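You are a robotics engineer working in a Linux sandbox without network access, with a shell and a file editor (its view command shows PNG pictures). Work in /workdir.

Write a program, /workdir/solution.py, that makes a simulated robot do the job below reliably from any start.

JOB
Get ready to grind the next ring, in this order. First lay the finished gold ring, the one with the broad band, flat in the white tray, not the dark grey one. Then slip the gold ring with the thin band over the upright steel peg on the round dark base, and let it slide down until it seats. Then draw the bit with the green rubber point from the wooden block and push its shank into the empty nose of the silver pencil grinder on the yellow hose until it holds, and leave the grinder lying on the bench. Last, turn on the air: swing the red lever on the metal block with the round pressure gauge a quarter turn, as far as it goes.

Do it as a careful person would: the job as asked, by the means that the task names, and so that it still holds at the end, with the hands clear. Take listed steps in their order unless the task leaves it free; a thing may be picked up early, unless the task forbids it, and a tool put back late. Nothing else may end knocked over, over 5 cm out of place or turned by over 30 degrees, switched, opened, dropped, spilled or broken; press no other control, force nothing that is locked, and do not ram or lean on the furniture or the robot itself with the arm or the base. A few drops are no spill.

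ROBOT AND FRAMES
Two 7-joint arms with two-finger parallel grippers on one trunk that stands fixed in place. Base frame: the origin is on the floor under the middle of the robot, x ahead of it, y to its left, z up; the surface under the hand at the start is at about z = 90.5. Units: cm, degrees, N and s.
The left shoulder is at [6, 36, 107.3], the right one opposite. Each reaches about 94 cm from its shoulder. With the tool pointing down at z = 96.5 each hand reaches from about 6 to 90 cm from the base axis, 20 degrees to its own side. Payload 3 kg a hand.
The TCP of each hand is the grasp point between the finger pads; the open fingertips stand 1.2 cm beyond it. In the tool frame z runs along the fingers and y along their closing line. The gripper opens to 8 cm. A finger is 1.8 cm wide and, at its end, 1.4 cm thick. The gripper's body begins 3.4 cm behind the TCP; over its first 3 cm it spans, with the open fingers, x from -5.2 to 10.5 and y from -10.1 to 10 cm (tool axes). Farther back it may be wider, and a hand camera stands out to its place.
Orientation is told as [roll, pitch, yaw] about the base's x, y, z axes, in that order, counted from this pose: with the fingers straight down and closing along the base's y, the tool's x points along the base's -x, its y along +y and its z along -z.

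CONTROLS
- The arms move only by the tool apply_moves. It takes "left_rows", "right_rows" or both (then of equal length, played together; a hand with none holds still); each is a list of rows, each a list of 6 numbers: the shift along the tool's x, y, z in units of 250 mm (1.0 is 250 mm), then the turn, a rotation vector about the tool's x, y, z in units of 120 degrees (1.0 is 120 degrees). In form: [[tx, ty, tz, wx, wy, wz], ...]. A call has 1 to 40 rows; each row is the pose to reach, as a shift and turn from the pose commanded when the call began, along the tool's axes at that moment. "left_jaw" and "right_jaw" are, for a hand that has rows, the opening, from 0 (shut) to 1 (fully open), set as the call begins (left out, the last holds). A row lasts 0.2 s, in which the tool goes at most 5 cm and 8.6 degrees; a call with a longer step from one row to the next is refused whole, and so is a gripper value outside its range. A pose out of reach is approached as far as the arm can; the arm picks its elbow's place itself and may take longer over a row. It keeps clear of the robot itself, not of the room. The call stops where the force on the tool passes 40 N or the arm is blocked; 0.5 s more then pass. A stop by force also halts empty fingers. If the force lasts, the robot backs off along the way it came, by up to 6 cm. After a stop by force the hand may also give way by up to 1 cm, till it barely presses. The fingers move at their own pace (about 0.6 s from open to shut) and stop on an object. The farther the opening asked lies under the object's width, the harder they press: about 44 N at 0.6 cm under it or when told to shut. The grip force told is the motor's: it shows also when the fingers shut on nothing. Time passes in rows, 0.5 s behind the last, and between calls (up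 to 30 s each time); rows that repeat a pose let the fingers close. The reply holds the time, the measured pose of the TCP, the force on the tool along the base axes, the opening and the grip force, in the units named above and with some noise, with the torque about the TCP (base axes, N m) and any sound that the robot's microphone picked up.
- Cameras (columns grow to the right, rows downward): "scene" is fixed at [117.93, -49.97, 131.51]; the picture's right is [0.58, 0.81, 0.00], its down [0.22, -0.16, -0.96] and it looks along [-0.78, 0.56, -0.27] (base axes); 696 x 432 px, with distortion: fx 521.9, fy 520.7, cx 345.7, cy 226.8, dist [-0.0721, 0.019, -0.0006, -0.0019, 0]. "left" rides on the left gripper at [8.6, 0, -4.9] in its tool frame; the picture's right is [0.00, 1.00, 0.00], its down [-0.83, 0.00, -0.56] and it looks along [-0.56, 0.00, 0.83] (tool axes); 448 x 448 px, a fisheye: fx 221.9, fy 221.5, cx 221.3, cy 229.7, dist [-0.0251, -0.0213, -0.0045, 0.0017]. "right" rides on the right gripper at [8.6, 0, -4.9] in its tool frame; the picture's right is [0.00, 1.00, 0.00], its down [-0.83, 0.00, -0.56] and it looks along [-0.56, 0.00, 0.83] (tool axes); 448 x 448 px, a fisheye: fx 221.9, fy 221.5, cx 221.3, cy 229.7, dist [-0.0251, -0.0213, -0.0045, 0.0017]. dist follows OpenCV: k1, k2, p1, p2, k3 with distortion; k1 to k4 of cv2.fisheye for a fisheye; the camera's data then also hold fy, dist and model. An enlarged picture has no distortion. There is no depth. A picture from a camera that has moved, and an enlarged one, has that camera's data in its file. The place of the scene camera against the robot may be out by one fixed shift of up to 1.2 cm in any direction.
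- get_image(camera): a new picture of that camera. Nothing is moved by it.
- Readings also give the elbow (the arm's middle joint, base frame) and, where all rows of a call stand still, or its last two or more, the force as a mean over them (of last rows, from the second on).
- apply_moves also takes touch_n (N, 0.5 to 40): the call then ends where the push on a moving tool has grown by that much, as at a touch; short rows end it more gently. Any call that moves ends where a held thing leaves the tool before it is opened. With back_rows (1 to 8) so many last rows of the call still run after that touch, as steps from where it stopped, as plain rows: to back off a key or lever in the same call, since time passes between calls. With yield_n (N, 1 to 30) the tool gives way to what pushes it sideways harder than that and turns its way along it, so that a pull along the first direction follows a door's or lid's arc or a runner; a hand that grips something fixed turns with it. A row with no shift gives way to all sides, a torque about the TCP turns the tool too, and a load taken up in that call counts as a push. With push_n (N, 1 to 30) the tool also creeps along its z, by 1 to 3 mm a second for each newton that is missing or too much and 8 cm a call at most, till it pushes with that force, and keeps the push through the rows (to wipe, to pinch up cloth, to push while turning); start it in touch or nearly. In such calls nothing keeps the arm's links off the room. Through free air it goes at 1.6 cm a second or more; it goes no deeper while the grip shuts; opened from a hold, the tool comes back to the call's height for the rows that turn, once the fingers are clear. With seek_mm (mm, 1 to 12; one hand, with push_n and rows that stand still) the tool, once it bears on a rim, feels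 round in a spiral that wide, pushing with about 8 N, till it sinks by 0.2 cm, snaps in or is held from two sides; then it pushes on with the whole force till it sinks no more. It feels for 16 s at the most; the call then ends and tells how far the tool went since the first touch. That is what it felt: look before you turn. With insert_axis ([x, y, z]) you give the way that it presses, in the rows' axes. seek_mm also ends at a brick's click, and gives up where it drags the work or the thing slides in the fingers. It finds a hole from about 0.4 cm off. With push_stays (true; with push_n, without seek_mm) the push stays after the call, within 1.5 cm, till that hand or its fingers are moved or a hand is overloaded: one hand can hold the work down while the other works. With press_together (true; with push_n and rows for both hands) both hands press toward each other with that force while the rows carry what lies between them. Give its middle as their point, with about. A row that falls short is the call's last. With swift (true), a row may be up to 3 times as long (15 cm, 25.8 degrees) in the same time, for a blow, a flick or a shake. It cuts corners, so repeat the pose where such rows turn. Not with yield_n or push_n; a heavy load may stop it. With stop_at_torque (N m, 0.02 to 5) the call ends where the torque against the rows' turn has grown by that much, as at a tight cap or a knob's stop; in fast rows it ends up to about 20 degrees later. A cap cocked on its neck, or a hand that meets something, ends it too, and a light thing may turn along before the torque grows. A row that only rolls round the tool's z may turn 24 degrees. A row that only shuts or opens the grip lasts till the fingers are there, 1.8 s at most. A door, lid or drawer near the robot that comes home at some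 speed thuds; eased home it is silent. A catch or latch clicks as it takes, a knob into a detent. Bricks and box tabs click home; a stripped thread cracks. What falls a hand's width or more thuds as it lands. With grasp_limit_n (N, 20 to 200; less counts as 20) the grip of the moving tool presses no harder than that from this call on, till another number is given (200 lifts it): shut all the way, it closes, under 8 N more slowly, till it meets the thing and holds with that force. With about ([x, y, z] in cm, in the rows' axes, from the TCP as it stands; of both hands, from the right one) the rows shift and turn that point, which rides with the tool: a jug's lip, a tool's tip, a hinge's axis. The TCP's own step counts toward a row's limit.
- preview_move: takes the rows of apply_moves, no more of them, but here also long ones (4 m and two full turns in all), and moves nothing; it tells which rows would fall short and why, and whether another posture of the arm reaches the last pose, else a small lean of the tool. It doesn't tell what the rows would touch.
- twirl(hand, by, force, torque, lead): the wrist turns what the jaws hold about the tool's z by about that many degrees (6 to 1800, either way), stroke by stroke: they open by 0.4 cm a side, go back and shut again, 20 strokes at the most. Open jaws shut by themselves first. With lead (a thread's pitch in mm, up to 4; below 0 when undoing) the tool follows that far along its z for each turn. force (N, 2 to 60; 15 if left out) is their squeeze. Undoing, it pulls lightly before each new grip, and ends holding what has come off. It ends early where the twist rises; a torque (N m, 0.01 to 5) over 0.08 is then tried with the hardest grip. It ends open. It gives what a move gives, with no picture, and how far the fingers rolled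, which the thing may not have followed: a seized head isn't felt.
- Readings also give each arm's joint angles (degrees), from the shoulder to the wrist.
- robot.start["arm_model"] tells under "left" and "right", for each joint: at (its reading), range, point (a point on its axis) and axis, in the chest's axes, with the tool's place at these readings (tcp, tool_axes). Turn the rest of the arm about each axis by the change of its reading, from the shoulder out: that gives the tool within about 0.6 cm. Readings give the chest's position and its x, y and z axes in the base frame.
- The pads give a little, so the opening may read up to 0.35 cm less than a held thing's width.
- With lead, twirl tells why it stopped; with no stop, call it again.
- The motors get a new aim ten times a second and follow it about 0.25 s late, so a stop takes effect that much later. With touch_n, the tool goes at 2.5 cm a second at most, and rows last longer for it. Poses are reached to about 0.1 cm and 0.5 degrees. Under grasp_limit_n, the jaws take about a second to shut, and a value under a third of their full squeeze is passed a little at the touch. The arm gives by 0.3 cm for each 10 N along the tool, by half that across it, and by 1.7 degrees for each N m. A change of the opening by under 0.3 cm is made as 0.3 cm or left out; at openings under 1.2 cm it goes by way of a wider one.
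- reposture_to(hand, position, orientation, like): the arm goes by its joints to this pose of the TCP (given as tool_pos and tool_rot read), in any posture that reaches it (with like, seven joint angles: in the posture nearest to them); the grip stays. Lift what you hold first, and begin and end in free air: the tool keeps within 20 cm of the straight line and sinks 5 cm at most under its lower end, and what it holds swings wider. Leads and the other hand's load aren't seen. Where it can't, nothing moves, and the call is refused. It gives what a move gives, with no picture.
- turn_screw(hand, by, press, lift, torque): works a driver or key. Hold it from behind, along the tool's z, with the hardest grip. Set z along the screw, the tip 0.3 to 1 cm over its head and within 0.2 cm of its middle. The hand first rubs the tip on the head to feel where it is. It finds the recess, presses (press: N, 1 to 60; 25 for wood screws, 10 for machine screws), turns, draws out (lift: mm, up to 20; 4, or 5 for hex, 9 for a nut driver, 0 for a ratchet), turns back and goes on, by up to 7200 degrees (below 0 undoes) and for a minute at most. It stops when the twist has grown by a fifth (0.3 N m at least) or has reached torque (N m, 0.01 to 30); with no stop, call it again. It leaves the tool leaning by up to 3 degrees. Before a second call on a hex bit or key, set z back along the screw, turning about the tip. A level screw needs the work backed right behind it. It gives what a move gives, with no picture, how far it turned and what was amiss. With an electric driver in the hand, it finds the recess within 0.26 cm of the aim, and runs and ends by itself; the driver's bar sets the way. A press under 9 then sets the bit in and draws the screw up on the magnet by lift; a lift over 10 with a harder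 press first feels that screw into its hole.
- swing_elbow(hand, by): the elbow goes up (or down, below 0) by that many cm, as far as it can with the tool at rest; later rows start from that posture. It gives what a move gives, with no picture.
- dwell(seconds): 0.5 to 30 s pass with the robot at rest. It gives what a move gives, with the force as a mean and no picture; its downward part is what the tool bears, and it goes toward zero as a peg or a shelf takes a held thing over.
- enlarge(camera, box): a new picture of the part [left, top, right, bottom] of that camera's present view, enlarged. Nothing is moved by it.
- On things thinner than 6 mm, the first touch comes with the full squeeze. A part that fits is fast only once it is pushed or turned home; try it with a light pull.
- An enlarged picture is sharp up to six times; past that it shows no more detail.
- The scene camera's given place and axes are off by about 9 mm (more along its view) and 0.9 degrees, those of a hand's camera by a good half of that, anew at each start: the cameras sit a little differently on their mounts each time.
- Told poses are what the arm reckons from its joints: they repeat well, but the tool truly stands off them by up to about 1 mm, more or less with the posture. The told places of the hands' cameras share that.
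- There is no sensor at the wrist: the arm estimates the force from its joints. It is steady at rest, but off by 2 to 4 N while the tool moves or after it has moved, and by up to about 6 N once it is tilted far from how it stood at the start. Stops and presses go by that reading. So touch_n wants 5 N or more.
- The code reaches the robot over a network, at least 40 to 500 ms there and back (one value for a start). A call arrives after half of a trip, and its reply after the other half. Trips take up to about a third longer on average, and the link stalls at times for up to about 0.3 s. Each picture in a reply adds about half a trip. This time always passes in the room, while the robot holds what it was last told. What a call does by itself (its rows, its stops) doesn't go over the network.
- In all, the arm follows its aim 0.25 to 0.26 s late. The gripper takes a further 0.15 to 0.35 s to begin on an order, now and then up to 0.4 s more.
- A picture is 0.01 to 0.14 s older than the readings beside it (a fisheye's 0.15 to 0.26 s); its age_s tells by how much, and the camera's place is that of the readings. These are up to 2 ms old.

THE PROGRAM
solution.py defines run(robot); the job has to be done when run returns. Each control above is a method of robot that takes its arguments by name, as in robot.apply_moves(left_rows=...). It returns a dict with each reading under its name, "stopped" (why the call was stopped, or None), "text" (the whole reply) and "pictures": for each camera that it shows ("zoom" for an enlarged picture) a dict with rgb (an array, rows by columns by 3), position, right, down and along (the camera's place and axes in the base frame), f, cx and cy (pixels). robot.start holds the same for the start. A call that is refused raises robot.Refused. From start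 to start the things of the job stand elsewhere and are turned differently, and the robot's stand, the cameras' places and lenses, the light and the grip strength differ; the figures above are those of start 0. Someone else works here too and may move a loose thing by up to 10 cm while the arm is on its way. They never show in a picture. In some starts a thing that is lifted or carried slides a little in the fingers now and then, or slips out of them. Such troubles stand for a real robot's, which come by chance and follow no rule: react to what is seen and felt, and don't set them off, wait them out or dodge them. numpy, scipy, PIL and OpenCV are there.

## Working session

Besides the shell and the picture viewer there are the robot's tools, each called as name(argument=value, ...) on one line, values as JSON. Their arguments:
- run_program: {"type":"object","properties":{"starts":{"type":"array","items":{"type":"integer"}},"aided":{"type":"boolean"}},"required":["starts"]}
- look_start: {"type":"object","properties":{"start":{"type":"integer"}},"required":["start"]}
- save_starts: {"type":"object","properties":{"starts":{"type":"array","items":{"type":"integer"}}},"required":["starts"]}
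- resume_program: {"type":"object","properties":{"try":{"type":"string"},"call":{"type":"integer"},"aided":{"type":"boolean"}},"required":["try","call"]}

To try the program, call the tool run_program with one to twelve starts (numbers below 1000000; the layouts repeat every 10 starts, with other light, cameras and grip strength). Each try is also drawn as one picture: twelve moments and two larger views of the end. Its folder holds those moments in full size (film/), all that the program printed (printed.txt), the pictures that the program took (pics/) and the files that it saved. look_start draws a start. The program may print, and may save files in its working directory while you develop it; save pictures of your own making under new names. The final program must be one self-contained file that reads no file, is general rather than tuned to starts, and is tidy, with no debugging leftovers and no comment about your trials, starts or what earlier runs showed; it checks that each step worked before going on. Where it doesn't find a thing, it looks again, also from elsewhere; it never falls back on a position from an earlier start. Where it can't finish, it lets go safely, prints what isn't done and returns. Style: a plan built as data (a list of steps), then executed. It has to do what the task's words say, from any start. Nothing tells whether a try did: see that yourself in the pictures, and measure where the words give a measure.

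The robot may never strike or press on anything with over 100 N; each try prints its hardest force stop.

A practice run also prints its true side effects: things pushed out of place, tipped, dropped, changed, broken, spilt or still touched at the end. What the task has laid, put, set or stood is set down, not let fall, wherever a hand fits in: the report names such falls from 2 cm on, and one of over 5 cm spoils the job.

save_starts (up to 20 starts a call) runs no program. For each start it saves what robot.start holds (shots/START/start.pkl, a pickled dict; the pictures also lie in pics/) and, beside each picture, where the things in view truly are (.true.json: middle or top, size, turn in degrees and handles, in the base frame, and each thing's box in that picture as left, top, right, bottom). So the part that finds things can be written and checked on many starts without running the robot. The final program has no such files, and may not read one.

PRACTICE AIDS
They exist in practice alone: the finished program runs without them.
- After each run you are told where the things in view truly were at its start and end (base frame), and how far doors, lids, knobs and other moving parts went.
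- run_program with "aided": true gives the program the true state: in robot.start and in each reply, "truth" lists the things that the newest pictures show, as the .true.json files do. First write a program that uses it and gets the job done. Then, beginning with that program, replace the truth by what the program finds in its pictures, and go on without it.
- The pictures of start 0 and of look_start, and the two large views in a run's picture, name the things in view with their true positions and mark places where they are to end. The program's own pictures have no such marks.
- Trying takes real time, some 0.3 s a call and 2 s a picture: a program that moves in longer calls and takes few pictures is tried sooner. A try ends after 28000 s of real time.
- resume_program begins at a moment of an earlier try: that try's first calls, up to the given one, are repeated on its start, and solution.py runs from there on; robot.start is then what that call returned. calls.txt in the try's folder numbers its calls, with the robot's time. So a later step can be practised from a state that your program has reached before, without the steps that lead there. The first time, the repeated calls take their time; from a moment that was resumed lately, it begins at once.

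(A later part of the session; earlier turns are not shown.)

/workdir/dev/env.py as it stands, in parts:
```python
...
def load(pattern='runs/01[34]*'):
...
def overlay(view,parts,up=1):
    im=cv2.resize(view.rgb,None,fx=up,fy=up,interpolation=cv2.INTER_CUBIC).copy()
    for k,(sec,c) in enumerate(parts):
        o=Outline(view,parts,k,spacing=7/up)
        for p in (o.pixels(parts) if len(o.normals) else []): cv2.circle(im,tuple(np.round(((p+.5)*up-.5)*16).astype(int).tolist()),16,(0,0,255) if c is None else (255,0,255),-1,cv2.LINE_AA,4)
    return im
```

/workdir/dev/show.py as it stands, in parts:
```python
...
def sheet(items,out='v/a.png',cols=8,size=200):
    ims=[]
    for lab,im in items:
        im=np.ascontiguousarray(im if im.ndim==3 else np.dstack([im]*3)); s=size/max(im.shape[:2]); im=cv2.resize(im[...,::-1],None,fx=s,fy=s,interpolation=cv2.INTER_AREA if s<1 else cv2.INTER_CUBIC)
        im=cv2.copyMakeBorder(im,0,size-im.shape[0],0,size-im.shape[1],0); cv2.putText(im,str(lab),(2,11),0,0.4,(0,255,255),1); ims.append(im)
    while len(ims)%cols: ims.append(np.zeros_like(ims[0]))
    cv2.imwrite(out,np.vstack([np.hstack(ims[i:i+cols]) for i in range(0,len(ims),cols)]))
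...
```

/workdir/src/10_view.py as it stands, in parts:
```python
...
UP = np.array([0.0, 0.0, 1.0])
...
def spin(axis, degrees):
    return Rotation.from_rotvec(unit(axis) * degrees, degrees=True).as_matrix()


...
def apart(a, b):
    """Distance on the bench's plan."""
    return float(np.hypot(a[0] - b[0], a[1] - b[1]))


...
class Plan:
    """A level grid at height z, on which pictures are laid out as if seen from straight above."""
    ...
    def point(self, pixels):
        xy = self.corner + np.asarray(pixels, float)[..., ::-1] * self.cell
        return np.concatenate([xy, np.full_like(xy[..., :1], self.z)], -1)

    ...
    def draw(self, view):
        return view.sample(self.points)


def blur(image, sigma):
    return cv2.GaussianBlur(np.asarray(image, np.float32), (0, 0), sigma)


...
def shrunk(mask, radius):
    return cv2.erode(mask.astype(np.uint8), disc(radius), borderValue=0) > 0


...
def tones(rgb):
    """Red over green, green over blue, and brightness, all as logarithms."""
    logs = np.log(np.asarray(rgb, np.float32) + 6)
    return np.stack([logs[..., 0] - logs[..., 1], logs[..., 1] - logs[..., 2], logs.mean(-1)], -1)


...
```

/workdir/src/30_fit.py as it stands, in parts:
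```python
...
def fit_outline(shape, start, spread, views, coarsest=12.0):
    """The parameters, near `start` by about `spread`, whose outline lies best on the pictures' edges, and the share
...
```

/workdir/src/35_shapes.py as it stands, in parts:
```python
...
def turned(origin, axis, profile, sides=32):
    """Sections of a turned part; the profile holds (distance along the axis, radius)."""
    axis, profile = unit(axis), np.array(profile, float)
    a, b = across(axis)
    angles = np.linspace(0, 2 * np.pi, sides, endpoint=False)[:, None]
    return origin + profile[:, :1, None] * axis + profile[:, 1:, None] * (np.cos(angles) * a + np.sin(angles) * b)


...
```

```bash
cd /workdir; cat dev/e9.py; cat dev/t_cal2.py; cat dev/show.py; cat dev/t_ring2.py
```

```text
def aim(point, axes, distance, up=8.0):
    """TCP place from which the camera sees the point `up` degrees above its picture's middle."""
    right, down, ahead = CAMERA_AXES @ axes.T
    ray = np.cos(np.radians(up)) * ahead - np.sin(np.radians(up)) * down
    return np.asarray(point, float) - ray * distance - axes @ CAMERA_PLACE

def clearance(place, yaw, post):
    x, y, _ = np.abs((post - place) @ facing(yaw)) * [np.sign((post - place) @ facing(yaw)[:, 0]), 1, 1]
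    body = np.hypot(max(abs(x) - 5.2, 0), max(y - 10, 0))
    cam = np.hypot(max(x - 10.5, -x, 0), max(y - 2.5, 0))
    return min(body, cam)

def run0(robot):
    rd=dict(robot.start); L=Hand(robot,'left',rd); R=Hand(robot,'right',rd); T=robot.truth; say=robot.say
    shots=[]
    def keep(tag,h,v):
        shots.append(dict(tag=tag,side=h.side,pic=v.picture,truth=robot.log[-1][2].get('truth'),place=h.place,axes=h.axes,width=h.width)); return v
    def fish(tag,h): return keep(tag,h,h.take_picture())
    def look(tag,h,p,r): return keep(tag,h,h.look(np.array(p,float),r))
    def go(h,p,A=None,**k):
        st=h.move(p,A,**k); e=np.linalg.norm(h.place-p)
        if not st and e>.35: print('short',h.side,np.round(p,1),round(e,1))
        return st
    def tc(n): return np.array(T[n]['centre'],float)
    def calib(h,c):
        c=np.array(c,float)
        for (yaw,lean,roll),dist in (((-70,0,0),24),((-30,-30,0),22),((0,-5,22),25),((0,-15,0),32),((0,12,0),26),((0,-5,-22),25),((70,0,0),24)):
            A=facing(yaw,lean,roll); go(h,aim(c,A,dist),A); keep('cal',h,h.take_picture([106,85,336,315]))
    try:
        go(R,[42,-34,122],facing(0))
        for p in ([44,44,116],[44,20,116],[44,-2,116],[64,12,116]):
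            go(L,p,facing(0,-10 if p[0]<50 else 0)); fish('survey',L)
        calib(L,[54,20,90.5])
        for name in ('broad cast ring','rough ring'):
            for attempt in range(4):
                go(L,at_height(L.place,max(L.place[2],102)))
                c=tc(name); go(L,at_height(c,102),facing(0),opening=3.4); look('ring_hi:'+name,L,c,2.5); fish('ring_fish',L)
                if apart(c,tc(name))>.5: print('moved',name,c,tc(name),'at hi'); continue
                peg=tc('steel ring peg')
                yaw=max(range(-90,91,10),key=lambda y:min(clearance(c,y,peg),3)*3-max(abs(wrap(y-T[name]['yaw'],180))-20,0)/10-abs(y)/200)
                go(L,at_height(c,102),facing(yaw)); go(L,at_height(c,95)); look('ring_lo:'+name,L,c,2)
                if apart(c,tc(name))>.5: print('moved',name,c,tc(name),'at lo'); fish('ring_fish',L); continue
                go(L,at_height(c,92.6),stride=1.5); L.move(at_height(c,91.2),stride=.25,touch_n=5); L.move(L.place+UP*.1)
                L.grip(0); w=L.width
                go(L,at_height(c,95),stride=1); look('ring_hand:'+name,L,L.from_tool([0,0,1.1]),1.9); o1=L.to_tool(tc(name))
                go(L,at_height(c,102),stride=2)
                if L.width<1: print('lost on lift',name,w,L.width,rd.get('heard')); fish('lost',L); continue
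                if name[0]=='b':
                    for k in range(3):
                        t=np.array(T['white ring tray.top']['top']); yaw=max(range(-60,61,10),key=lambda y:min(clearance(t,y,peg),3)*3-abs(y)/200)
                        go(L,at_height(t,102),facing(yaw),stride=2.5); heard=rd.pop('heard',None); look('tray',L,t,10); fish('tray_fish',L)
                        if apart(t,T['white ring tray.top']['top'])<1: break
                        print('moved tray',t,T['white ring tray.top']['top'])
                    look('ring_hand:'+name,L,L.from_tool([0,0,1.1]),1.9)
                    if L.width<1: print('lost',name,heard,T[name]); fish('lost',L); continue
                    o2=L.to_tool(tc(name)); 
                    if np.linalg.norm(o2-o1)>.15: print('slid',name,o1,o2,T[name]['tilt'])
                    go(L,at_height(t,93.6),stride=2); L.move(at_height(t,91.4),stride=.25,touch_n=5)
                    L.grip(3.2); go(L,at_height(t,102)); look('tray',L,t,10); look('ring_tray',L,t,2.5); break
                else:
                    for k in range(3):
                        t=np.array(T['steel ring peg.top']['top'])
                        go(L,at_height(t,102),facing(40),stride=2.5); heard=rd.pop('heard',None); look('peg',L,at_height(t,93.5),6); fish('peg_fish',L)
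                        if apart(t,T['steel ring peg.top']['top'])<.5: break
                        print('moved peg',t,T['steel ring peg.top']['top'])
                    go(L,at_height(t,102),facing(-30)); look('peg',L,at_height(t,93.5),6)
                    look('ring_hand:'+name,L,L.from_tool([0,0,1.1]),1.9)
                    if L.width<1: print('lost',name,heard,T[name]); fish('lost',L); continue
                    o2=L.to_tool(tc(name))
                    if np.linalg.norm(o2-o1)>.15: print('slid',name,o1,o2,T[name]['tilt'])
                    t=L.place+at_height(t-tc(name),0); go(L,at_height(t,100.8)); go(L,at_height(t,100.8)); look('ring_peg_top',L,L.from_tool([0,0,1.6]),1.9)
                    st=L.move(at_height(t,97.2),stride=.3,touch_n=6)
                    if st: print('peg touch',L.place)
                    L.grip(3.2); go(L,at_height(t,101.5)); look('ring_peg',L,at_height(t,95.3),2); look('peg',L,at_height(t,93.5),6); break
        # bit
        name='green rubber point'
        for k in range(3):
            head=tc(name)+[.1,0,1.3]; yaw=heading(head-[6,36,0])
            go(L,at_height(L.place,104))
            for dy in (-35,35):
                A=facing(yaw+dy,15); go(L,head+[-3,0,8],A,opening=2.5); look('bit',L,head,3)
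            A=facing(yaw,22); go(L,head+[0,0,3.5],A); look('bit',L,head,2.5); fish('bit_fish',L)
            if apart(head,tc(name))<.5: break
            print('moved bit',head,tc(name))
        go(L,head,stride=1); go(L,head); look('bit_open',L,head,2.2); L.grip(0); look('bit_gripped',L,head,2.2)
        go(L,head+[.1,0,3],stride=.5); look('bit_hand',L,L.from_tool([.6,0,1.5]),3.0); o1=L.to_tool(tc(name))
        s_tool=A.T@-UP; s_tool[1]=0; s_tool=unit(s_tool)
        go(L,head+[-2,2,9]); go(L,[56,32,104],stride=3); look('bit_hand',L,L.from_tool([.6,0,1.5]),3.0)
        if L.width<.3: print('lost bit',rd.get('heard'),T[name]); fish('lost',L)
        # grinder
        go(R,[50,-16,116],facing(0,-5)); fish('survey',R); calib(R,[52,-16,90.5])
        for k in range(3):
            c=T['knurled throttle collar']; d=unit(c['axis']); g=np.array(c['pivot'])+d*8.2; G=facing(heading(d),np.degrees(np.arcsin(d[2])))
            A=facing(heading(d)+50,-10); go(R,g+[2,2,17],A,opening=3.4); look('grinder',R,g,10); 
            A=facing(heading(d),-15); go(R,g+[2,0,15],A); look('grinder',R,g,10); fish('grinder_fish',R)
            go(R,g+[0,0,5],G); look('grinder_lo',R,g,7); fish('grinder_fish',R)
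            if apart(c['pivot'],T['knurled throttle collar']['pivot'])<.5: break
            print('moved grinder')
        go(R,g+[0,0,1.5],stride=1.5); R.move(g+[0,0,.2],stride=.3,touch_n=6); R.grip(0); rest=R.place
        go(R,g+[0,0,6],stride=1.5); look('grinder_hand',R,R.place,6)
        G2=facing(90,35); g2=at_height(g+[-2.2,2.2,0],102.3); go(R,g2,G2,stride=1.5,turn=5); fish('grinder_up',R); look('grinder_hand',R,R.place,6)
        if R.width<1: print('lost grinder',rd.get('heard'))
        def nose():
            c=T['knurled throttle collar']; d=unit(c['axis']); return (np.array(c['pivot'])+d*15+tc('pencil air grinder')+d*7.5+np.array(c['centre'])+d*9.8)/3,d
        def frame(a,b): b=unit(b-a*(a@b)); return np.stack([a,b,np.cross(a,b)],1)
        N,d=nose()
        def pose(stand,roll=0):
            B=spin(d,roll)@frame(-d,-UP)@frame(s_tool,np.array([0,1.,0])).T
            return N+d*stand-B@tip,B
        tip=o1*[1,0,1]+s_tool*2.05
        if L.width>.3 and R.width>1:
            go(L,*pose(9),stride=3)
            for stand,roll in ((3,0),(2,-25),(2,25),(1,0)):
                go(L,*pose(stand,roll),stride=2); look('nose',L,N-d*.8,2.2)
                look('bit_hand',L,L.from_tool([.6,0,1.5]),3.0)
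                if stand==3: fish('nose_fish',L)
            o2=L.to_tool(tc(name))
            if np.linalg.norm(o2-o1)>.2: print('slid bit',o1,o2,T[name]['tilt'])
            N,d=nose(); dl=N+d*3.05-tc(name); p=L.place+dl; go(L,p); go(L,p); look('nose',L,N-d*.4,2.2)
            gap=lambda:(L.place-R.place)@d
            g0=gap(); st=L.move(p-d*1.8,stride=.12,touch_n=6); g1=gap(); look('nose_touch',L,N,2.2)
            r=L.play([[0.]*6]*3,push_n=20,seek_mm=3,insert_axis=(-d@L.axes).tolist())
            print('insert',round(g0-g1,2),round(g0-gap(),2),r.get('heard'),(r['stopped'] or '')[28:60],(L.force@d).round(1)); look('nose_in',L,N,2.6)
            L.move(L.place+d*.1*max(L.force@d-1,0)); L.grip(1.8); go(L,L.place+d*3.5,stride=1); look('nose_done',L,N+d*.8,3.2); go(L,L.place+d*6); go(L,[52,34,112],facing(0))
        go(R,rest+[0,0,5],G,stride=1.5,turn=5); go(R,rest+[0,0,1.2],stride=1); R.move(rest-UP*.6,stride=.25,touch_n=6)
        R.grip(3.4); go(R,rest+[0,0,8]); go(R,g+[3,0,15],facing(heading(-G[:,0]),-15)); look('grinder_done',R,g+[2,0,0],11)
        # lever
        c=np.array(T['red air cock']['pivot']); c[2]=96.8
        A=spin([0,1,0],-4)@spin([1,0,0],12)@facing(-90)
        def tcp(th,gap=0.): return at_height(c+4.2*along(th-90)-(0.45+gap)*along(th)-np.array([1.4,.9,0]),96.1)-A[:,2]*1.25
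        go(R,c+[-6,4,12],facing(-20),opening=0); look('lever',R,c+[0,-2,0],5); fish('lever_fish',R)
        go(R,tcp(0,.8)+[-1,0,9],A); look('lever',R,c+[0,-2,0],5)
        go(R,tcp(0,.8)+[0,0,2.5],stride=2); look('lever',R,c+[0,-2,0],5)
        R.move(tcp(0,.8),stride=.5,touch_n=8)
        R.play(R.rows([(tcp(t),None) for t in range(0,81,10)],stride=.5),touch_n=20); R.move(tcp(90,-.6),stride=.1,touch_n=10)
        R.move(tcp(90,.6),stride=1); go(R,R.place+[-1,0,8]); look('lever_done',R,c+[2,0,0],5)
        go(R,c+[-8,4,12],facing(-45)); look('lever_done',R,c+[2,0,0],5); go(R,[46,-22,120],facing(0))
    finally:
        pickle.dump(shots,open('shots.pkl','wb')); robot.log.clear()
exec(open('dev/env.py').read())
D=load()
for s,sh in D.items():
    cal={}
    for h,c in(('left',[54,20]),('right',[52,-16])):
        t=time.time(); r=fit_mount([x['pic'] for x in sh if x['tag']=='cal' and x['side']==h],c); cal[h]=(*r,bench_tone([View(x['pic'],r[0]) for x in sh if x['tag']=='cal' and x['side']==h],c))
        print(s,h,r[0],round(r[1],2),round(r[2],3),round(time.time()-t,1))
    pickle.dump(cal,open(sh[0]['dir']+'/cal.pkl','wb'))
import sys,pickle,cv2,numpy as np,glob,re
def sheet(items,out='v/a.png',cols=8,size=200):
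    ims=[]
    for lab,im in items:
        im=np.ascontiguousarray(im if im.ndim==3 else np.dstack([im]*3)); s=size/max(im.shape[:2]); im=cv2.resize(im[...,::-1],None,fx=s,fy=s,interpolation=cv2.INTER_AREA if s<1 else cv2.INTER_CUBIC)
        im=cv2.copyMakeBorder(im,0,size-im.shape[0],0,size-im.shape[1],0); cv2.putText(im,str(lab),(2,11),0,0.4,(0,255,255),1); ims.append(im)
    while len(ims)%cols: ims.append(np.zeros_like(ims[0]))
    cv2.imwrite(out,np.vstack([np.hstack(ims[i:i+cols]) for i in range(0,len(ims),cols)]))
if __name__=='__main__':
    items=[]
    for d in sorted(glob.glob(sys.argv[1])):
        for i,s in enumerate(pickle.load(open(d+'/shots.pkl','rb'))):
            if re.match(sys.argv[2],s['tag']): items.append((f"{d.split('start')[-1]}.{i} {s['tag'][:16]}",s['pic']['rgb']))
    sheet(items,cols=int(sys.argv[3]),size=int(sys.argv[4]))
exec(open('dev/env.py').read())
D=load()
items=[]
for s,sh in D.items():
  out=[]
  for x in sh:
    if not x['tag'].startswith('ring_hand') or x['width']<1: continue
    A=x['axes']; p=x['place']+(A@[-.42,-.08,-.25]*-1*0); h=BROAD_BAND if 'broad' in x['tag'] else THIN_BAND
    if s==23: p=x['place']-A@[.45,.05,.24]
    shape=lambda q:[(ring_sections(p+A@q[:3],A@[q[3],q[4],1],h),'gold'),*finger_parts(p,A,x['width'])]
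    q,g=fit_outline(shape,[0,0,1.35-h/2,0,0],[.3,.2,.3,.08,.04],[x['view']],30)
    out.append(f'{q} {g:.2f}')
    if s in (20,23,27,29): items.append((x['id'],overlay(x['view'],shape(q))))
  print(s,*out)
sheet(items,cols=4,size=350)
```

```bash
cd /workdir; python3 dev/show.py 'runs/014_start2[1-6]' 'survey' 5 330; cat dev/t_ring.py
```

```text
exec(open('dev/env.py').read())
D=load()
def band(c,R,t,h,p=3.):
    a=np.linspace(0,2*np.pi,41)[:,None]; b=np.linspace(0,2*np.pi,12,endpoint=False)
    sg=lambda v:np.sign(v)*np.abs(v)**(2/p)
    r=R+t*sg(np.cos(b)); return c+np.stack([r*np.cos(a),r*np.sin(a),h/2*sg(np.sin(b))+0*a],-1)
items=[]
for n in('broad cast ring','rough ring'):
  for s,sh in D.items():
    xs=[x for x in sh if x['tag'] in('ring_hi:'+n,'ring_lo:'+n)][:2]; c=np.array(xs[0]['T'][n]['centre'])
    shape=lambda x:[(band(x[:3],*x[3:]),'gold')]
    t=time.time(); x,q=fit_outline(shape,[*c,.88,.08,.48],[.2,.2,.15,.03,.02,.1],[x['view'] for x in xs])
    print(n[:5],s,x[:3]-c,x[3:].round(3).tolist(),round(q,2),round(time.time()-t,1))
    if s in(20,21,23,25): items+=[(y['id'],overlay(y['view'],shape(x))) for y in xs]
sheet(items,cols=4,size=400)
```

View /workdir/v/a.png

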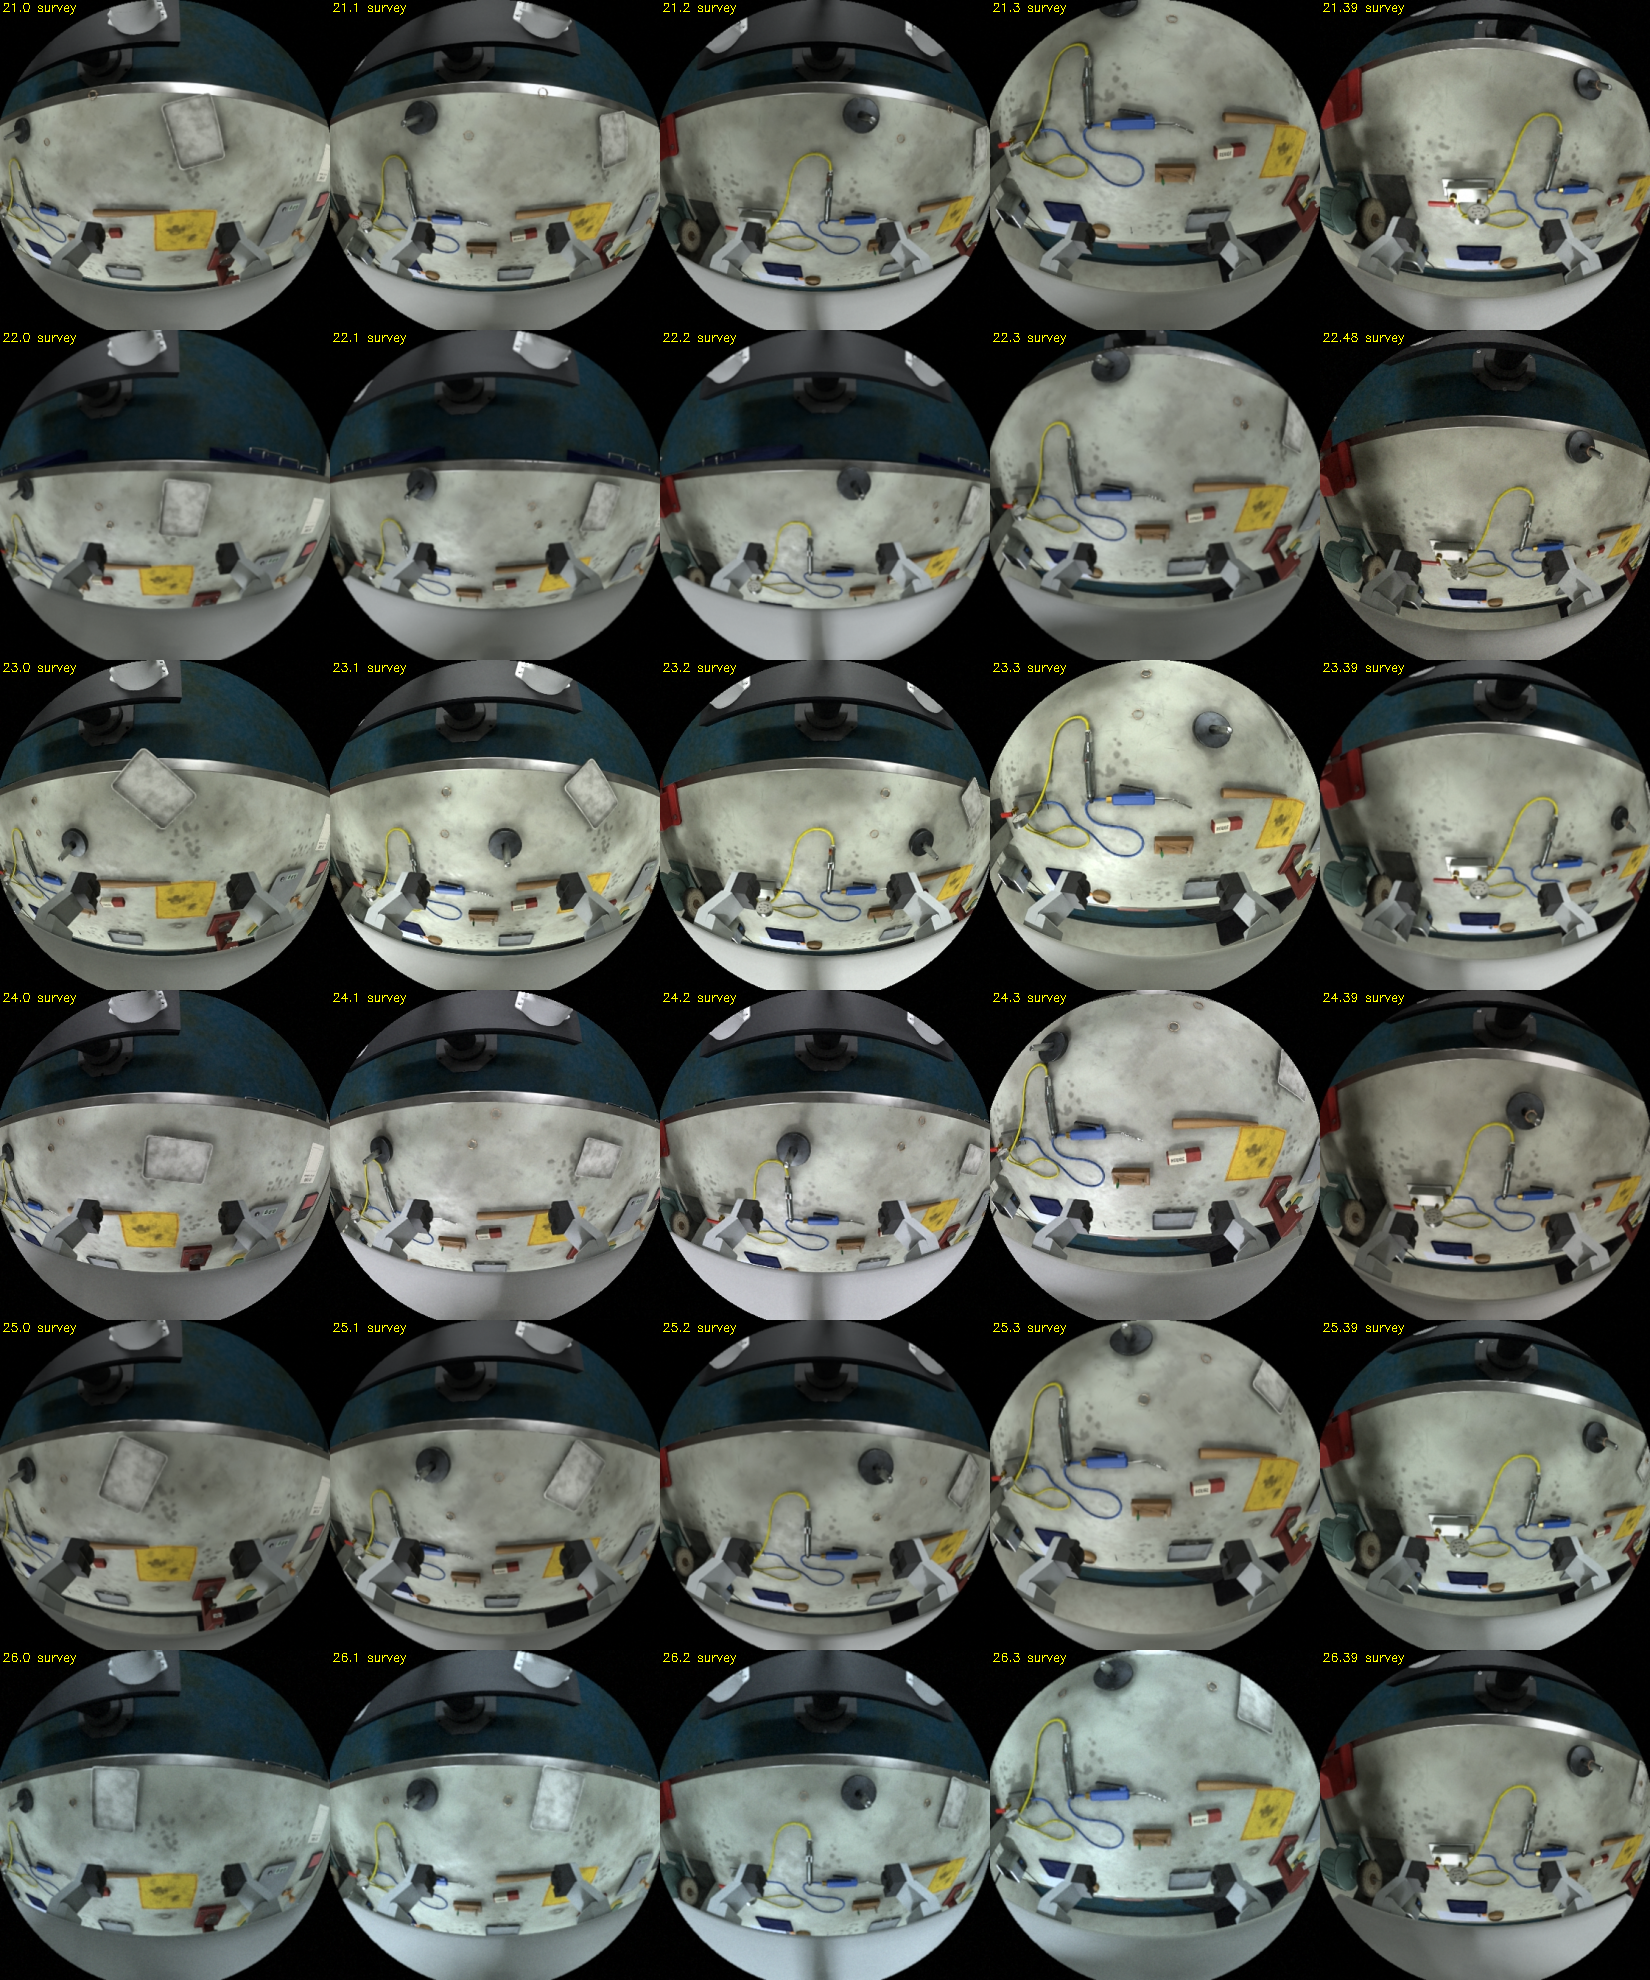

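View /workdir/start0/pics/000_scene.png

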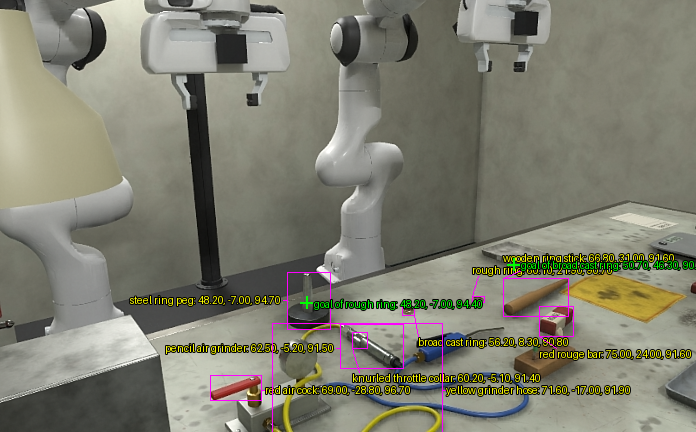

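```bash
cd /workdir; cat > /tmp/a.py <<'E'
exec(open('dev/env.py').read())
D=load()
items=[]
for s in (21,24,27):
    xs=[x for x in D[s] if x['tag'] in('peg','tray','ring_peg','ring_peg_top','ring_tray')]
    seen=set()
    for x in xs:
        if x['tag'] in seen and x['tag']!='peg': continue
        seen.add(x['tag']); items.append((x['id']+x['tag'],x['view'].rgb))
sheet(items,cols=7,size=240)
print({k:v for k,v in D[21][0]['T'].items() if 'peg' in k or 'tray' in k})
E
python3 /tmp/a.py
```

```text
{'white ring tray.top': {'name': 'white ring tray', 'top': [41.9, 50.5, 90.8], 'size': [11.6, 7.6], 'yaw': -162.0}, 'steel ring peg.top': {'name': 'steel ring peg', 'top': [38.4, 5.8, 94.4], 'size': [2.2, 2.2], 'yaw': -19.0}, 'white ring tray': {'name': 'white ring tray', 'centre': [41.9, 50.5, 91.3], 'size': [14.0, 10.0, 1.6], 'yaw': -162.0, 'tilt': 0, 'foot_top_z': [90.5, 92.1]}}
```

View /workdir/v/a.png

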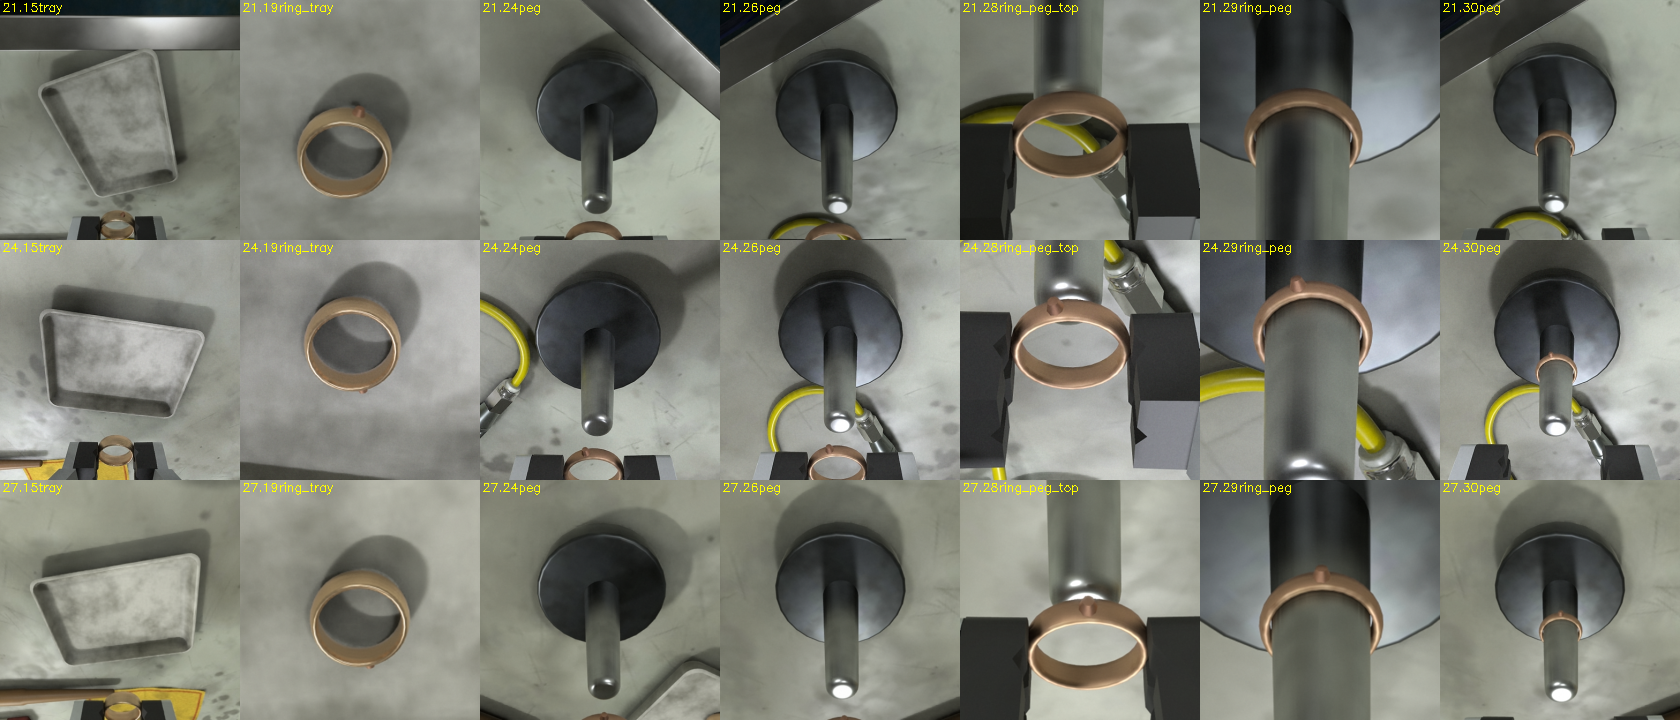

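```bash
cd /workdir; cat > dev/t_peg.py <<'E'
exec(open('dev/env.py').read())
D=load()
items=[]
def peg(x):
    o=np.array([x[0],x[1],90.5+x[2]]); R,H,r0,r1,top,rr=x[3:]
    dome=[(top-rr+rr*np.sin(a),r1-rr+rr*np.cos(a)) for a in np.radians([0,30,60,90])]
    return [(turned(o,UP,[(0,R),(H-.15,R),(H,R-.15)],48),'dark'),(turned(o,UP,[(H,r0),*dome]),'steel')]
for s,sh in D.items():
    xs=[x for x in sh if x['tag']=='peg'][:2]; c=np.array(xs[0]['T']['steel ring peg.top']['top'])
    x,q=fit_outline(peg,[c[0],c[1],0,3.6,2,.95,.6,8.5,.4],[.2,.2,.01,.1,.2,.1,.1,.2,.1],[x['view'] for x in xs])
    print(s,x[:2]-c[:2],x[2:].round(2).tolist(),round(q,2))
    if s in(21,24): items+=[(y['id'],overlay(y['view'],peg(x))) for y in xs]
def tray(x):
    a=np.radians(np.concatenate([np.linspace(0,90,5)+90*k for k in range(4)])); sg=np.repeat([[1,1],[-1,1],[-1,-1],[1,-1]],5,0)
    def ring(L,W,r,z): return np.c_[sg*[L-r,W-r]+r*np.c_[np.cos(a),np.sin(a)],np.full(20,z)]@spin(UP,x[2]).T+[x[0],x[1],90.5]
    return [(np.array([ring(x[3]-x[6],x[4]-x[6],x[5],0),ring(x[3],x[4],x[5],x[7])]),'steel')]
for s,sh in D.items():
    xs=[x for x in sh if x['tag']=='tray'][:1]; t=xs[0]['T']['white ring tray']; c=np.array(t['centre'])
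    x,q=fit_outline(tray,[c[0],c[1],t['yaw'],7,5,.8,.3,1.6],[.2,.2,1,.1,.1,.2,.2,.1],[x['view'] for x in xs])
    print(s,x[:2]-c[:2],x[2]-t['yaw'],x[3:].round(2).tolist(),round(q,2))
    if s in(21,24,27,29): items+=[(y['id'],overlay(y['view'],tray(x))) for y in xs]
sheet(items,cols=4,size=400)
E
python3 dev/t_peg.py
```

```text
20 [0.02 0.19] [0.01, 3.55, 2.04, 0.98, 0.62, 8.62, 0.27] 0.92
21 [-0.02  0.09] [0.03, 3.55, 1.91, 0.98, 0.6, 8.57, 0.32] 0.92
22 [0.04 0.08] [0.02, 3.54, 1.78, 0.98, 0.61, 8.49, 0.37] 0.84
23 [-0.03  0.08] [-0.0, 3.58, 1.77, 1.01, 0.61, 8.53, 0.42] 0.95
24 [0.02 0.07] [0.01, 3.56, 1.91, 0.99, 0.6, 8.62, 0.36] 0.9
25 [ 0.05 -0.05] [0.01, 3.54, 1.85, 0.98, 0.62, 8.46, 0.35] 0.92
26 [-0.04 -0.1 ] [-0.01, 3.5, 1.91, 0.97, 0.61, 8.43, 0.3] 0.91
27 [-0.03  0.09] [0.01, 3.56, 1.86, 0.99, 0.62, 8.52, 0.32] 0.94
28 [-0.1   0.06] [0.0, 3.56, 1.84, 0.97, 0.62, 8.59, 0.41] 0.9
29 [-0.06  0.03] [0.0, 3.54, 1.86, 0.97, 0.62, 8.46, 0.34] 0.91
20 [-0.02  0.3 ] -0.6514330773020447 [7.01, 4.95, 1.09, 0.46, 1.48] 0.99
21 [-0.11  0.18] -0.25829847320622434 [6.92, 4.92, 1.1, 0.35, 1.5] 1.0
22 [-0.06  0.17] -0.1306627449035922 [6.85, 4.83, 1.01, 0.31, 1.53] 0.99
23 [-0.19  0.1 ] -0.04665317731074481 [6.89, 4.9, 0.97, 0.27, 1.5] 1.0
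24 [-0.01  0.14] 0.3591776898936132 [6.91, 4.94, 1.01, 0.48, 1.49] 0.99
25 [-0.04  0.09] -0.45342167875182326 [6.84, 4.82, 1.0, 0.37, 1.53] 0.99
26 [-0.04  0.04] -0.2113944794257936 [6.83, 4.82, 0.96, 0.41, 1.51] 1.0
27 [-0.12  0.15] -0.5228779145033826 [6.96, 4.97, 1.05, 0.43, 1.42] 1.0
28 [-0.23  0.06] 0.12930339635960308 [6.9, 4.89, 0.99, 0.48, 1.48] 1.0
29 [-0.16  0.17] -0.652018565391856 [6.84, 4.91, 1.08, 0.38, 1.5] 1.0
```

View /workdir/v/a.png

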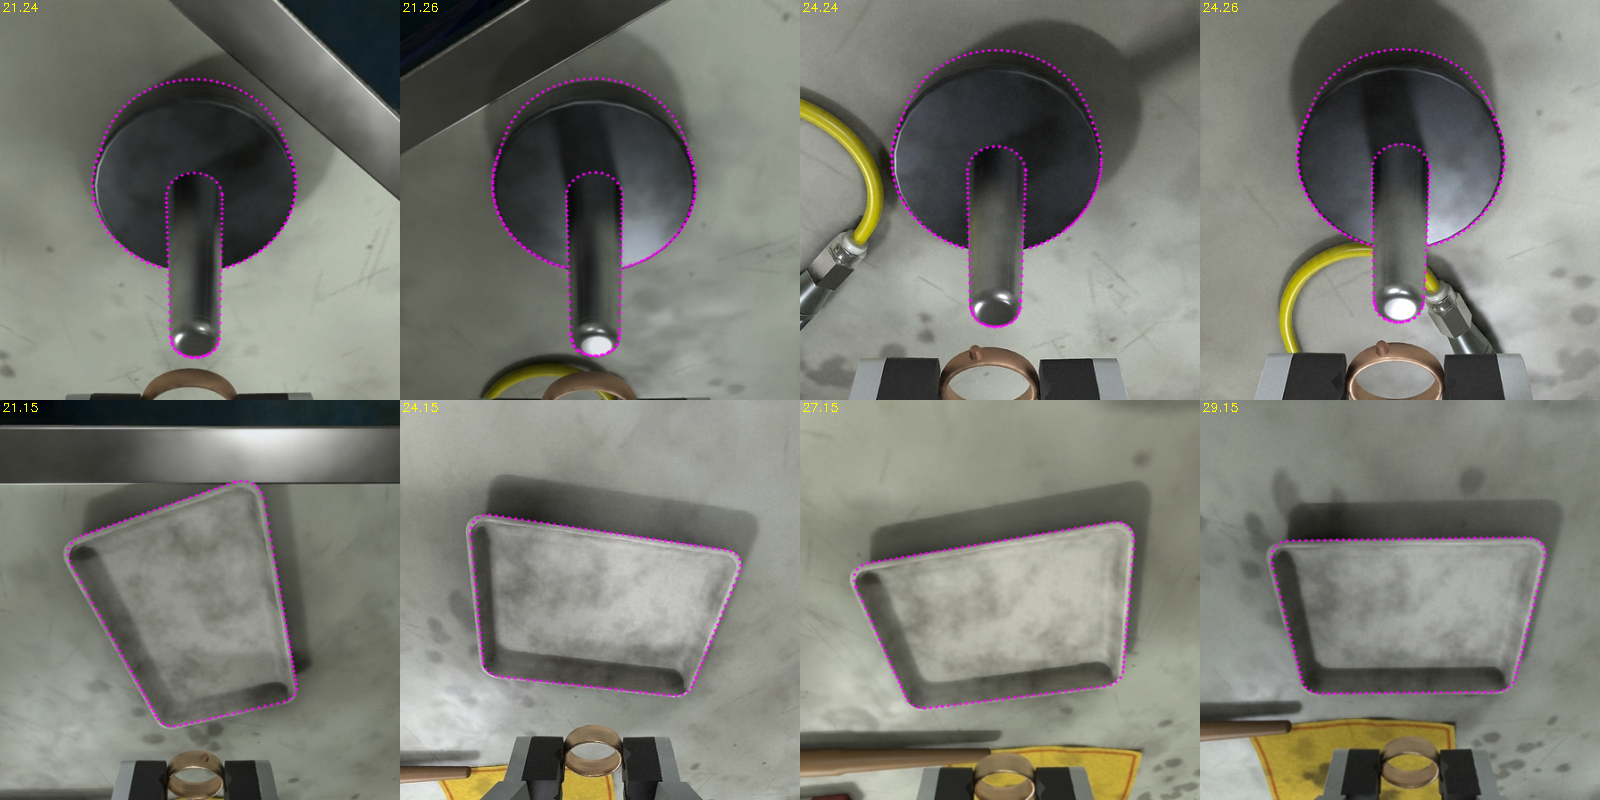

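```bash
cd /workdir; cat > dev/t_find.py <<'E'
exec(open('dev/env.py').read())
D=load()
def annulus(cell,r0,r1,reach):
    n=int(reach/cell); y,x=np.mgrid[-n:n+1,-n:n+1]*cell; r=np.hypot(x,y)
    k=((r>=r0)&(r<=r1)).astype(np.float32); return k/k.sum()
def peaks(score,plan,count,gap):
    score=score.copy(); out=[]
    for _ in range(count):
        j,i=np.unravel_index(score.argmax(),score.shape); out.append((plan.point([i,j]),float(score[j,i])))
        cv2.circle(score,(int(i),int(j)),int(gap/plan.cell),-9,-1)
    return out
items=[]
for s,sh in D.items():
    xs=[x for x in sh if x['tag']=='survey' and x['side']=='left']
    T={}
    for x in xs: T.update(x['T'])
    plan=Plan([55,22],[30,42],.15,90.8)
    tot=np.zeros(plan.shape,np.float32); wt=tot+1e-3
    for x in xs:
        v=x['view']; col,shown=plan.draw(v)
        t=tones(col)-np.float32(v.cast)
        red=np.clip(t[...,0],-.1,.2)
        k=annulus(.15,.65,1.1,2.3)-annulus(.15,1.5,2.3,2.3)
        odd=np.abs(red-cv2.filter2D(red,-1,annulus(.15,1.5,2.3,2.3)))
        sc=cv2.filter2D(red,-1,k)-cv2.filter2D(np.abs(np.clip(t[...,0],-.3,.3)),-1,annulus(.15,1.5,2.3,2.3))
        w=shrunk(shown,10)/np.linalg.norm(plan.points-v.eye,axis=-1)**4*1e6
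        tot+=sc*w; wt+=w
    sc=tot/(wt+.05)
    P=peaks(sc,plan,6,2.5)
    tr=[np.array(T[n]['centre']) for n in('broad cast ring','rough ring')]
    print(s,[(('B' if apart(p,tr[0])<1 else 'T' if apart(p,tr[1])<1 else str(p[:2].round())),round(v,3)) for p,v in P])
    items.append((s,(np.clip(sc*4000+60,0,255)).astype(np.uint8)))
sheet(items[:6],cols=3,size=560)
E
python3 dev/t_find.py
```

```text
20 [('[68. 22.]', 0.065), ('T', 0.058), ('B', 0.045), ('[76. 21.]', 0.031), ('[67. 32.]', 0.018), ('[61. -7.]', 0.017)]
21 [('[62. 27.]', 0.075), ('[71. 26.]', 0.054), ('T', 0.047), ('B', 0.041), ('[ 64. -16.]', 0.024), ('[62. 38.]', 0.021)]
22 [('[73. 22.]', 0.062), ('B', 0.055), ('T', 0.051), ('[81. 21.]', 0.025), ('[75. -3.]', 0.022), ('[72. 34.]', 0.016)]
23 [('[68. 27.]', 0.064), ('B', 0.055), ('T', 0.053), ('[76. 26.]', 0.036), ('[ 69. -16.]', 0.022), ('[67. 38.]', 0.017)]
24 [('[68. 17.]', 0.075), ('T', 0.067), ('B', 0.058), ('[75. 16.]', 0.027), ('[67. 27.]', 0.022), ('[67. 29.]', 0.018)]
25 [('[68. 22.]', 0.078), ('T', 0.056), ('B', 0.045), ('[76. 21.]', 0.034), ('[67. 32.]', 0.022), ('[67. 29.]', 0.014)]
26 [('[68. 22.]', 0.072), ('B', 0.048), ('T', 0.048), ('[76. 21.]', 0.037), ('[67. 34.]', 0.019), ('[67. 29.]', 0.014)]
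27 [('[62. 22.]', 0.082), ('B', 0.05), ('[71. 21.]', 0.041), ('T', 0.039), ('[62. 32.]', 0.021), ('[62. 29.]', 0.019)]
28 [('[62. 17.]', 0.081), ('B', 0.062), ('T', 0.054), ('[70. 16.]', 0.032), ('[62. 27.]', 0.022), ('[62. 24.]', 0.021)]
29 [('[63. 22.]', 0.081), ('B', 0.06), ('T', 0.051), ('[71. 21.]', 0.043), ('[62. 34.]', 0.023), ('[62. 29.]', 0.019)]
```

```bash
cd /workdir; python3 - <<'E'
import re
s=open('dev/t_find.py').read()
a=s.index("        red=np.clip"); b=s.index("        w=shrunk")
s=s[:a]+"""        red=blur(t[...,0],1)
        warm=np.clip(red,-.1,.15)-2*np.maximum(red-.25,0)
        sc=cv2.filter2D(warm,-1,annulus(.15,.65,1.1,2.3))-cv2.filter2D(np.abs(red),-1,annulus(.15,1.5,2.3,2.3))-.5*cv2.filter2D(np.maximum(red-.1,0),-1,annulus(.15,0,.4,2.3))
"""+s[b:]
open('dev/t_find.py','w').write(s)
E
python3 dev/t_find.py
```

```text
20 [('T', 0.057), ('B', 0.027), ('[68. 22.]', 0.019), ('[ 62. -15.]', 0.011), ('[54. -6.]', 0.011), ('[83. 38.]', 0.01)]
21 [('B', 0.038), ('T', 0.024), ('[62. 27.]', 0.023), ('[ 64. -16.]', 0.022), ('[ 74. -18.]', 0.016), ('[49. -1.]', 0.013)]
22 [('B', 0.049), ('T', 0.048), ('[80. 21.]', 0.031), ('[73. 22.]', 0.022), ('[83. 22.]', 0.02), ('[56. -7.]', 0.01)]
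23 [('B', 0.044), ('T', 0.039), ('[ 69. -16.]', 0.026), ('[ 79. -18.]', 0.015), ('[54. -1.]', 0.015), ('[51. -2.]', 0.013)]
24 [('T', 0.062), ('B', 0.052), ('[68. 17.]', 0.033), ('[75. 16.]', 0.029), ('[82. 47.]', 0.009), ('[ 56. -18.]', 0.007)]
25 [('T', 0.051), ('[68. 22.]', 0.033), ('B', 0.03), ('[ 60. -15.]', 0.01), ('[ 82. -17.]', 0.01), ('[54. -6.]', 0.01)]
26 [('B', 0.046), ('T', 0.044), ('[68. 22.]', 0.025), ('[82. 37.]', 0.008), ('[82. 53.]', 0.008), ('[ 61. -16.]', 0.007)]
27 [('B', 0.048), ('[62. 22.]', 0.029), ('T', 0.016), ('[78. 16.]', 0.015), ('[49. -6.]', 0.012), ('[77. 38.]', 0.012)]
28 [('B', 0.057), ('[62. 17.]', 0.034), ('T', 0.026), ('[77. 33.]', 0.013), ('[70. 16.]', 0.012), ('[ 49. -11.]', 0.011)]
29 [('B', 0.057), ('T', 0.046), ('[63. 22.]', 0.033), ('[78. 15.]', 0.015), ('[77. 38.]', 0.015), ('[49. -6.]', 0.01)]
```

```bash
cd /workdir; cat > /tmp/a.py <<'E'
exec(open('dev/env.py').read())
D=load()
items=[]
for s in (21,22,26):
    xs=[x for x in D[s] if x['tag']=='survey']
    plan=Plan([60,15],[34,58],.2,92)
    tot=np.zeros(plan.shape+(3,),np.float32); wt=np.zeros(plan.shape)+1e-9; rgb=tot.copy()
    for x in xs[:4]:
        v=x['view']; col,shown=plan.draw(v); w=shown*(30/np.linalg.norm(plan.points-v.eye,axis=-1))**8
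        tot+=(tones(col)-v.cast)*w[...,None]; wt+=w; rgb+=col*w[...,None]
    t=tot/wt[...,None]
    items+=[(s,(rgb/wt[...,None]).astype(np.uint8)),('g/b',np.clip(128+blur(t[...,1],1)*900,0,255).astype(np.uint8)),('r/g',np.clip(128+blur(t[...,0],1)*900,0,255).astype(np.uint8))]
im=np.vstack([np.hstack([a if a.ndim==3 else np.dstack([a]*3) for _,a in items[k:k+3]]) for k in (0,3,6)])
cv2.imwrite('v/a.png',im[...,::-1])
E
python3 /tmp/a.py
```

```text
(no output)
```

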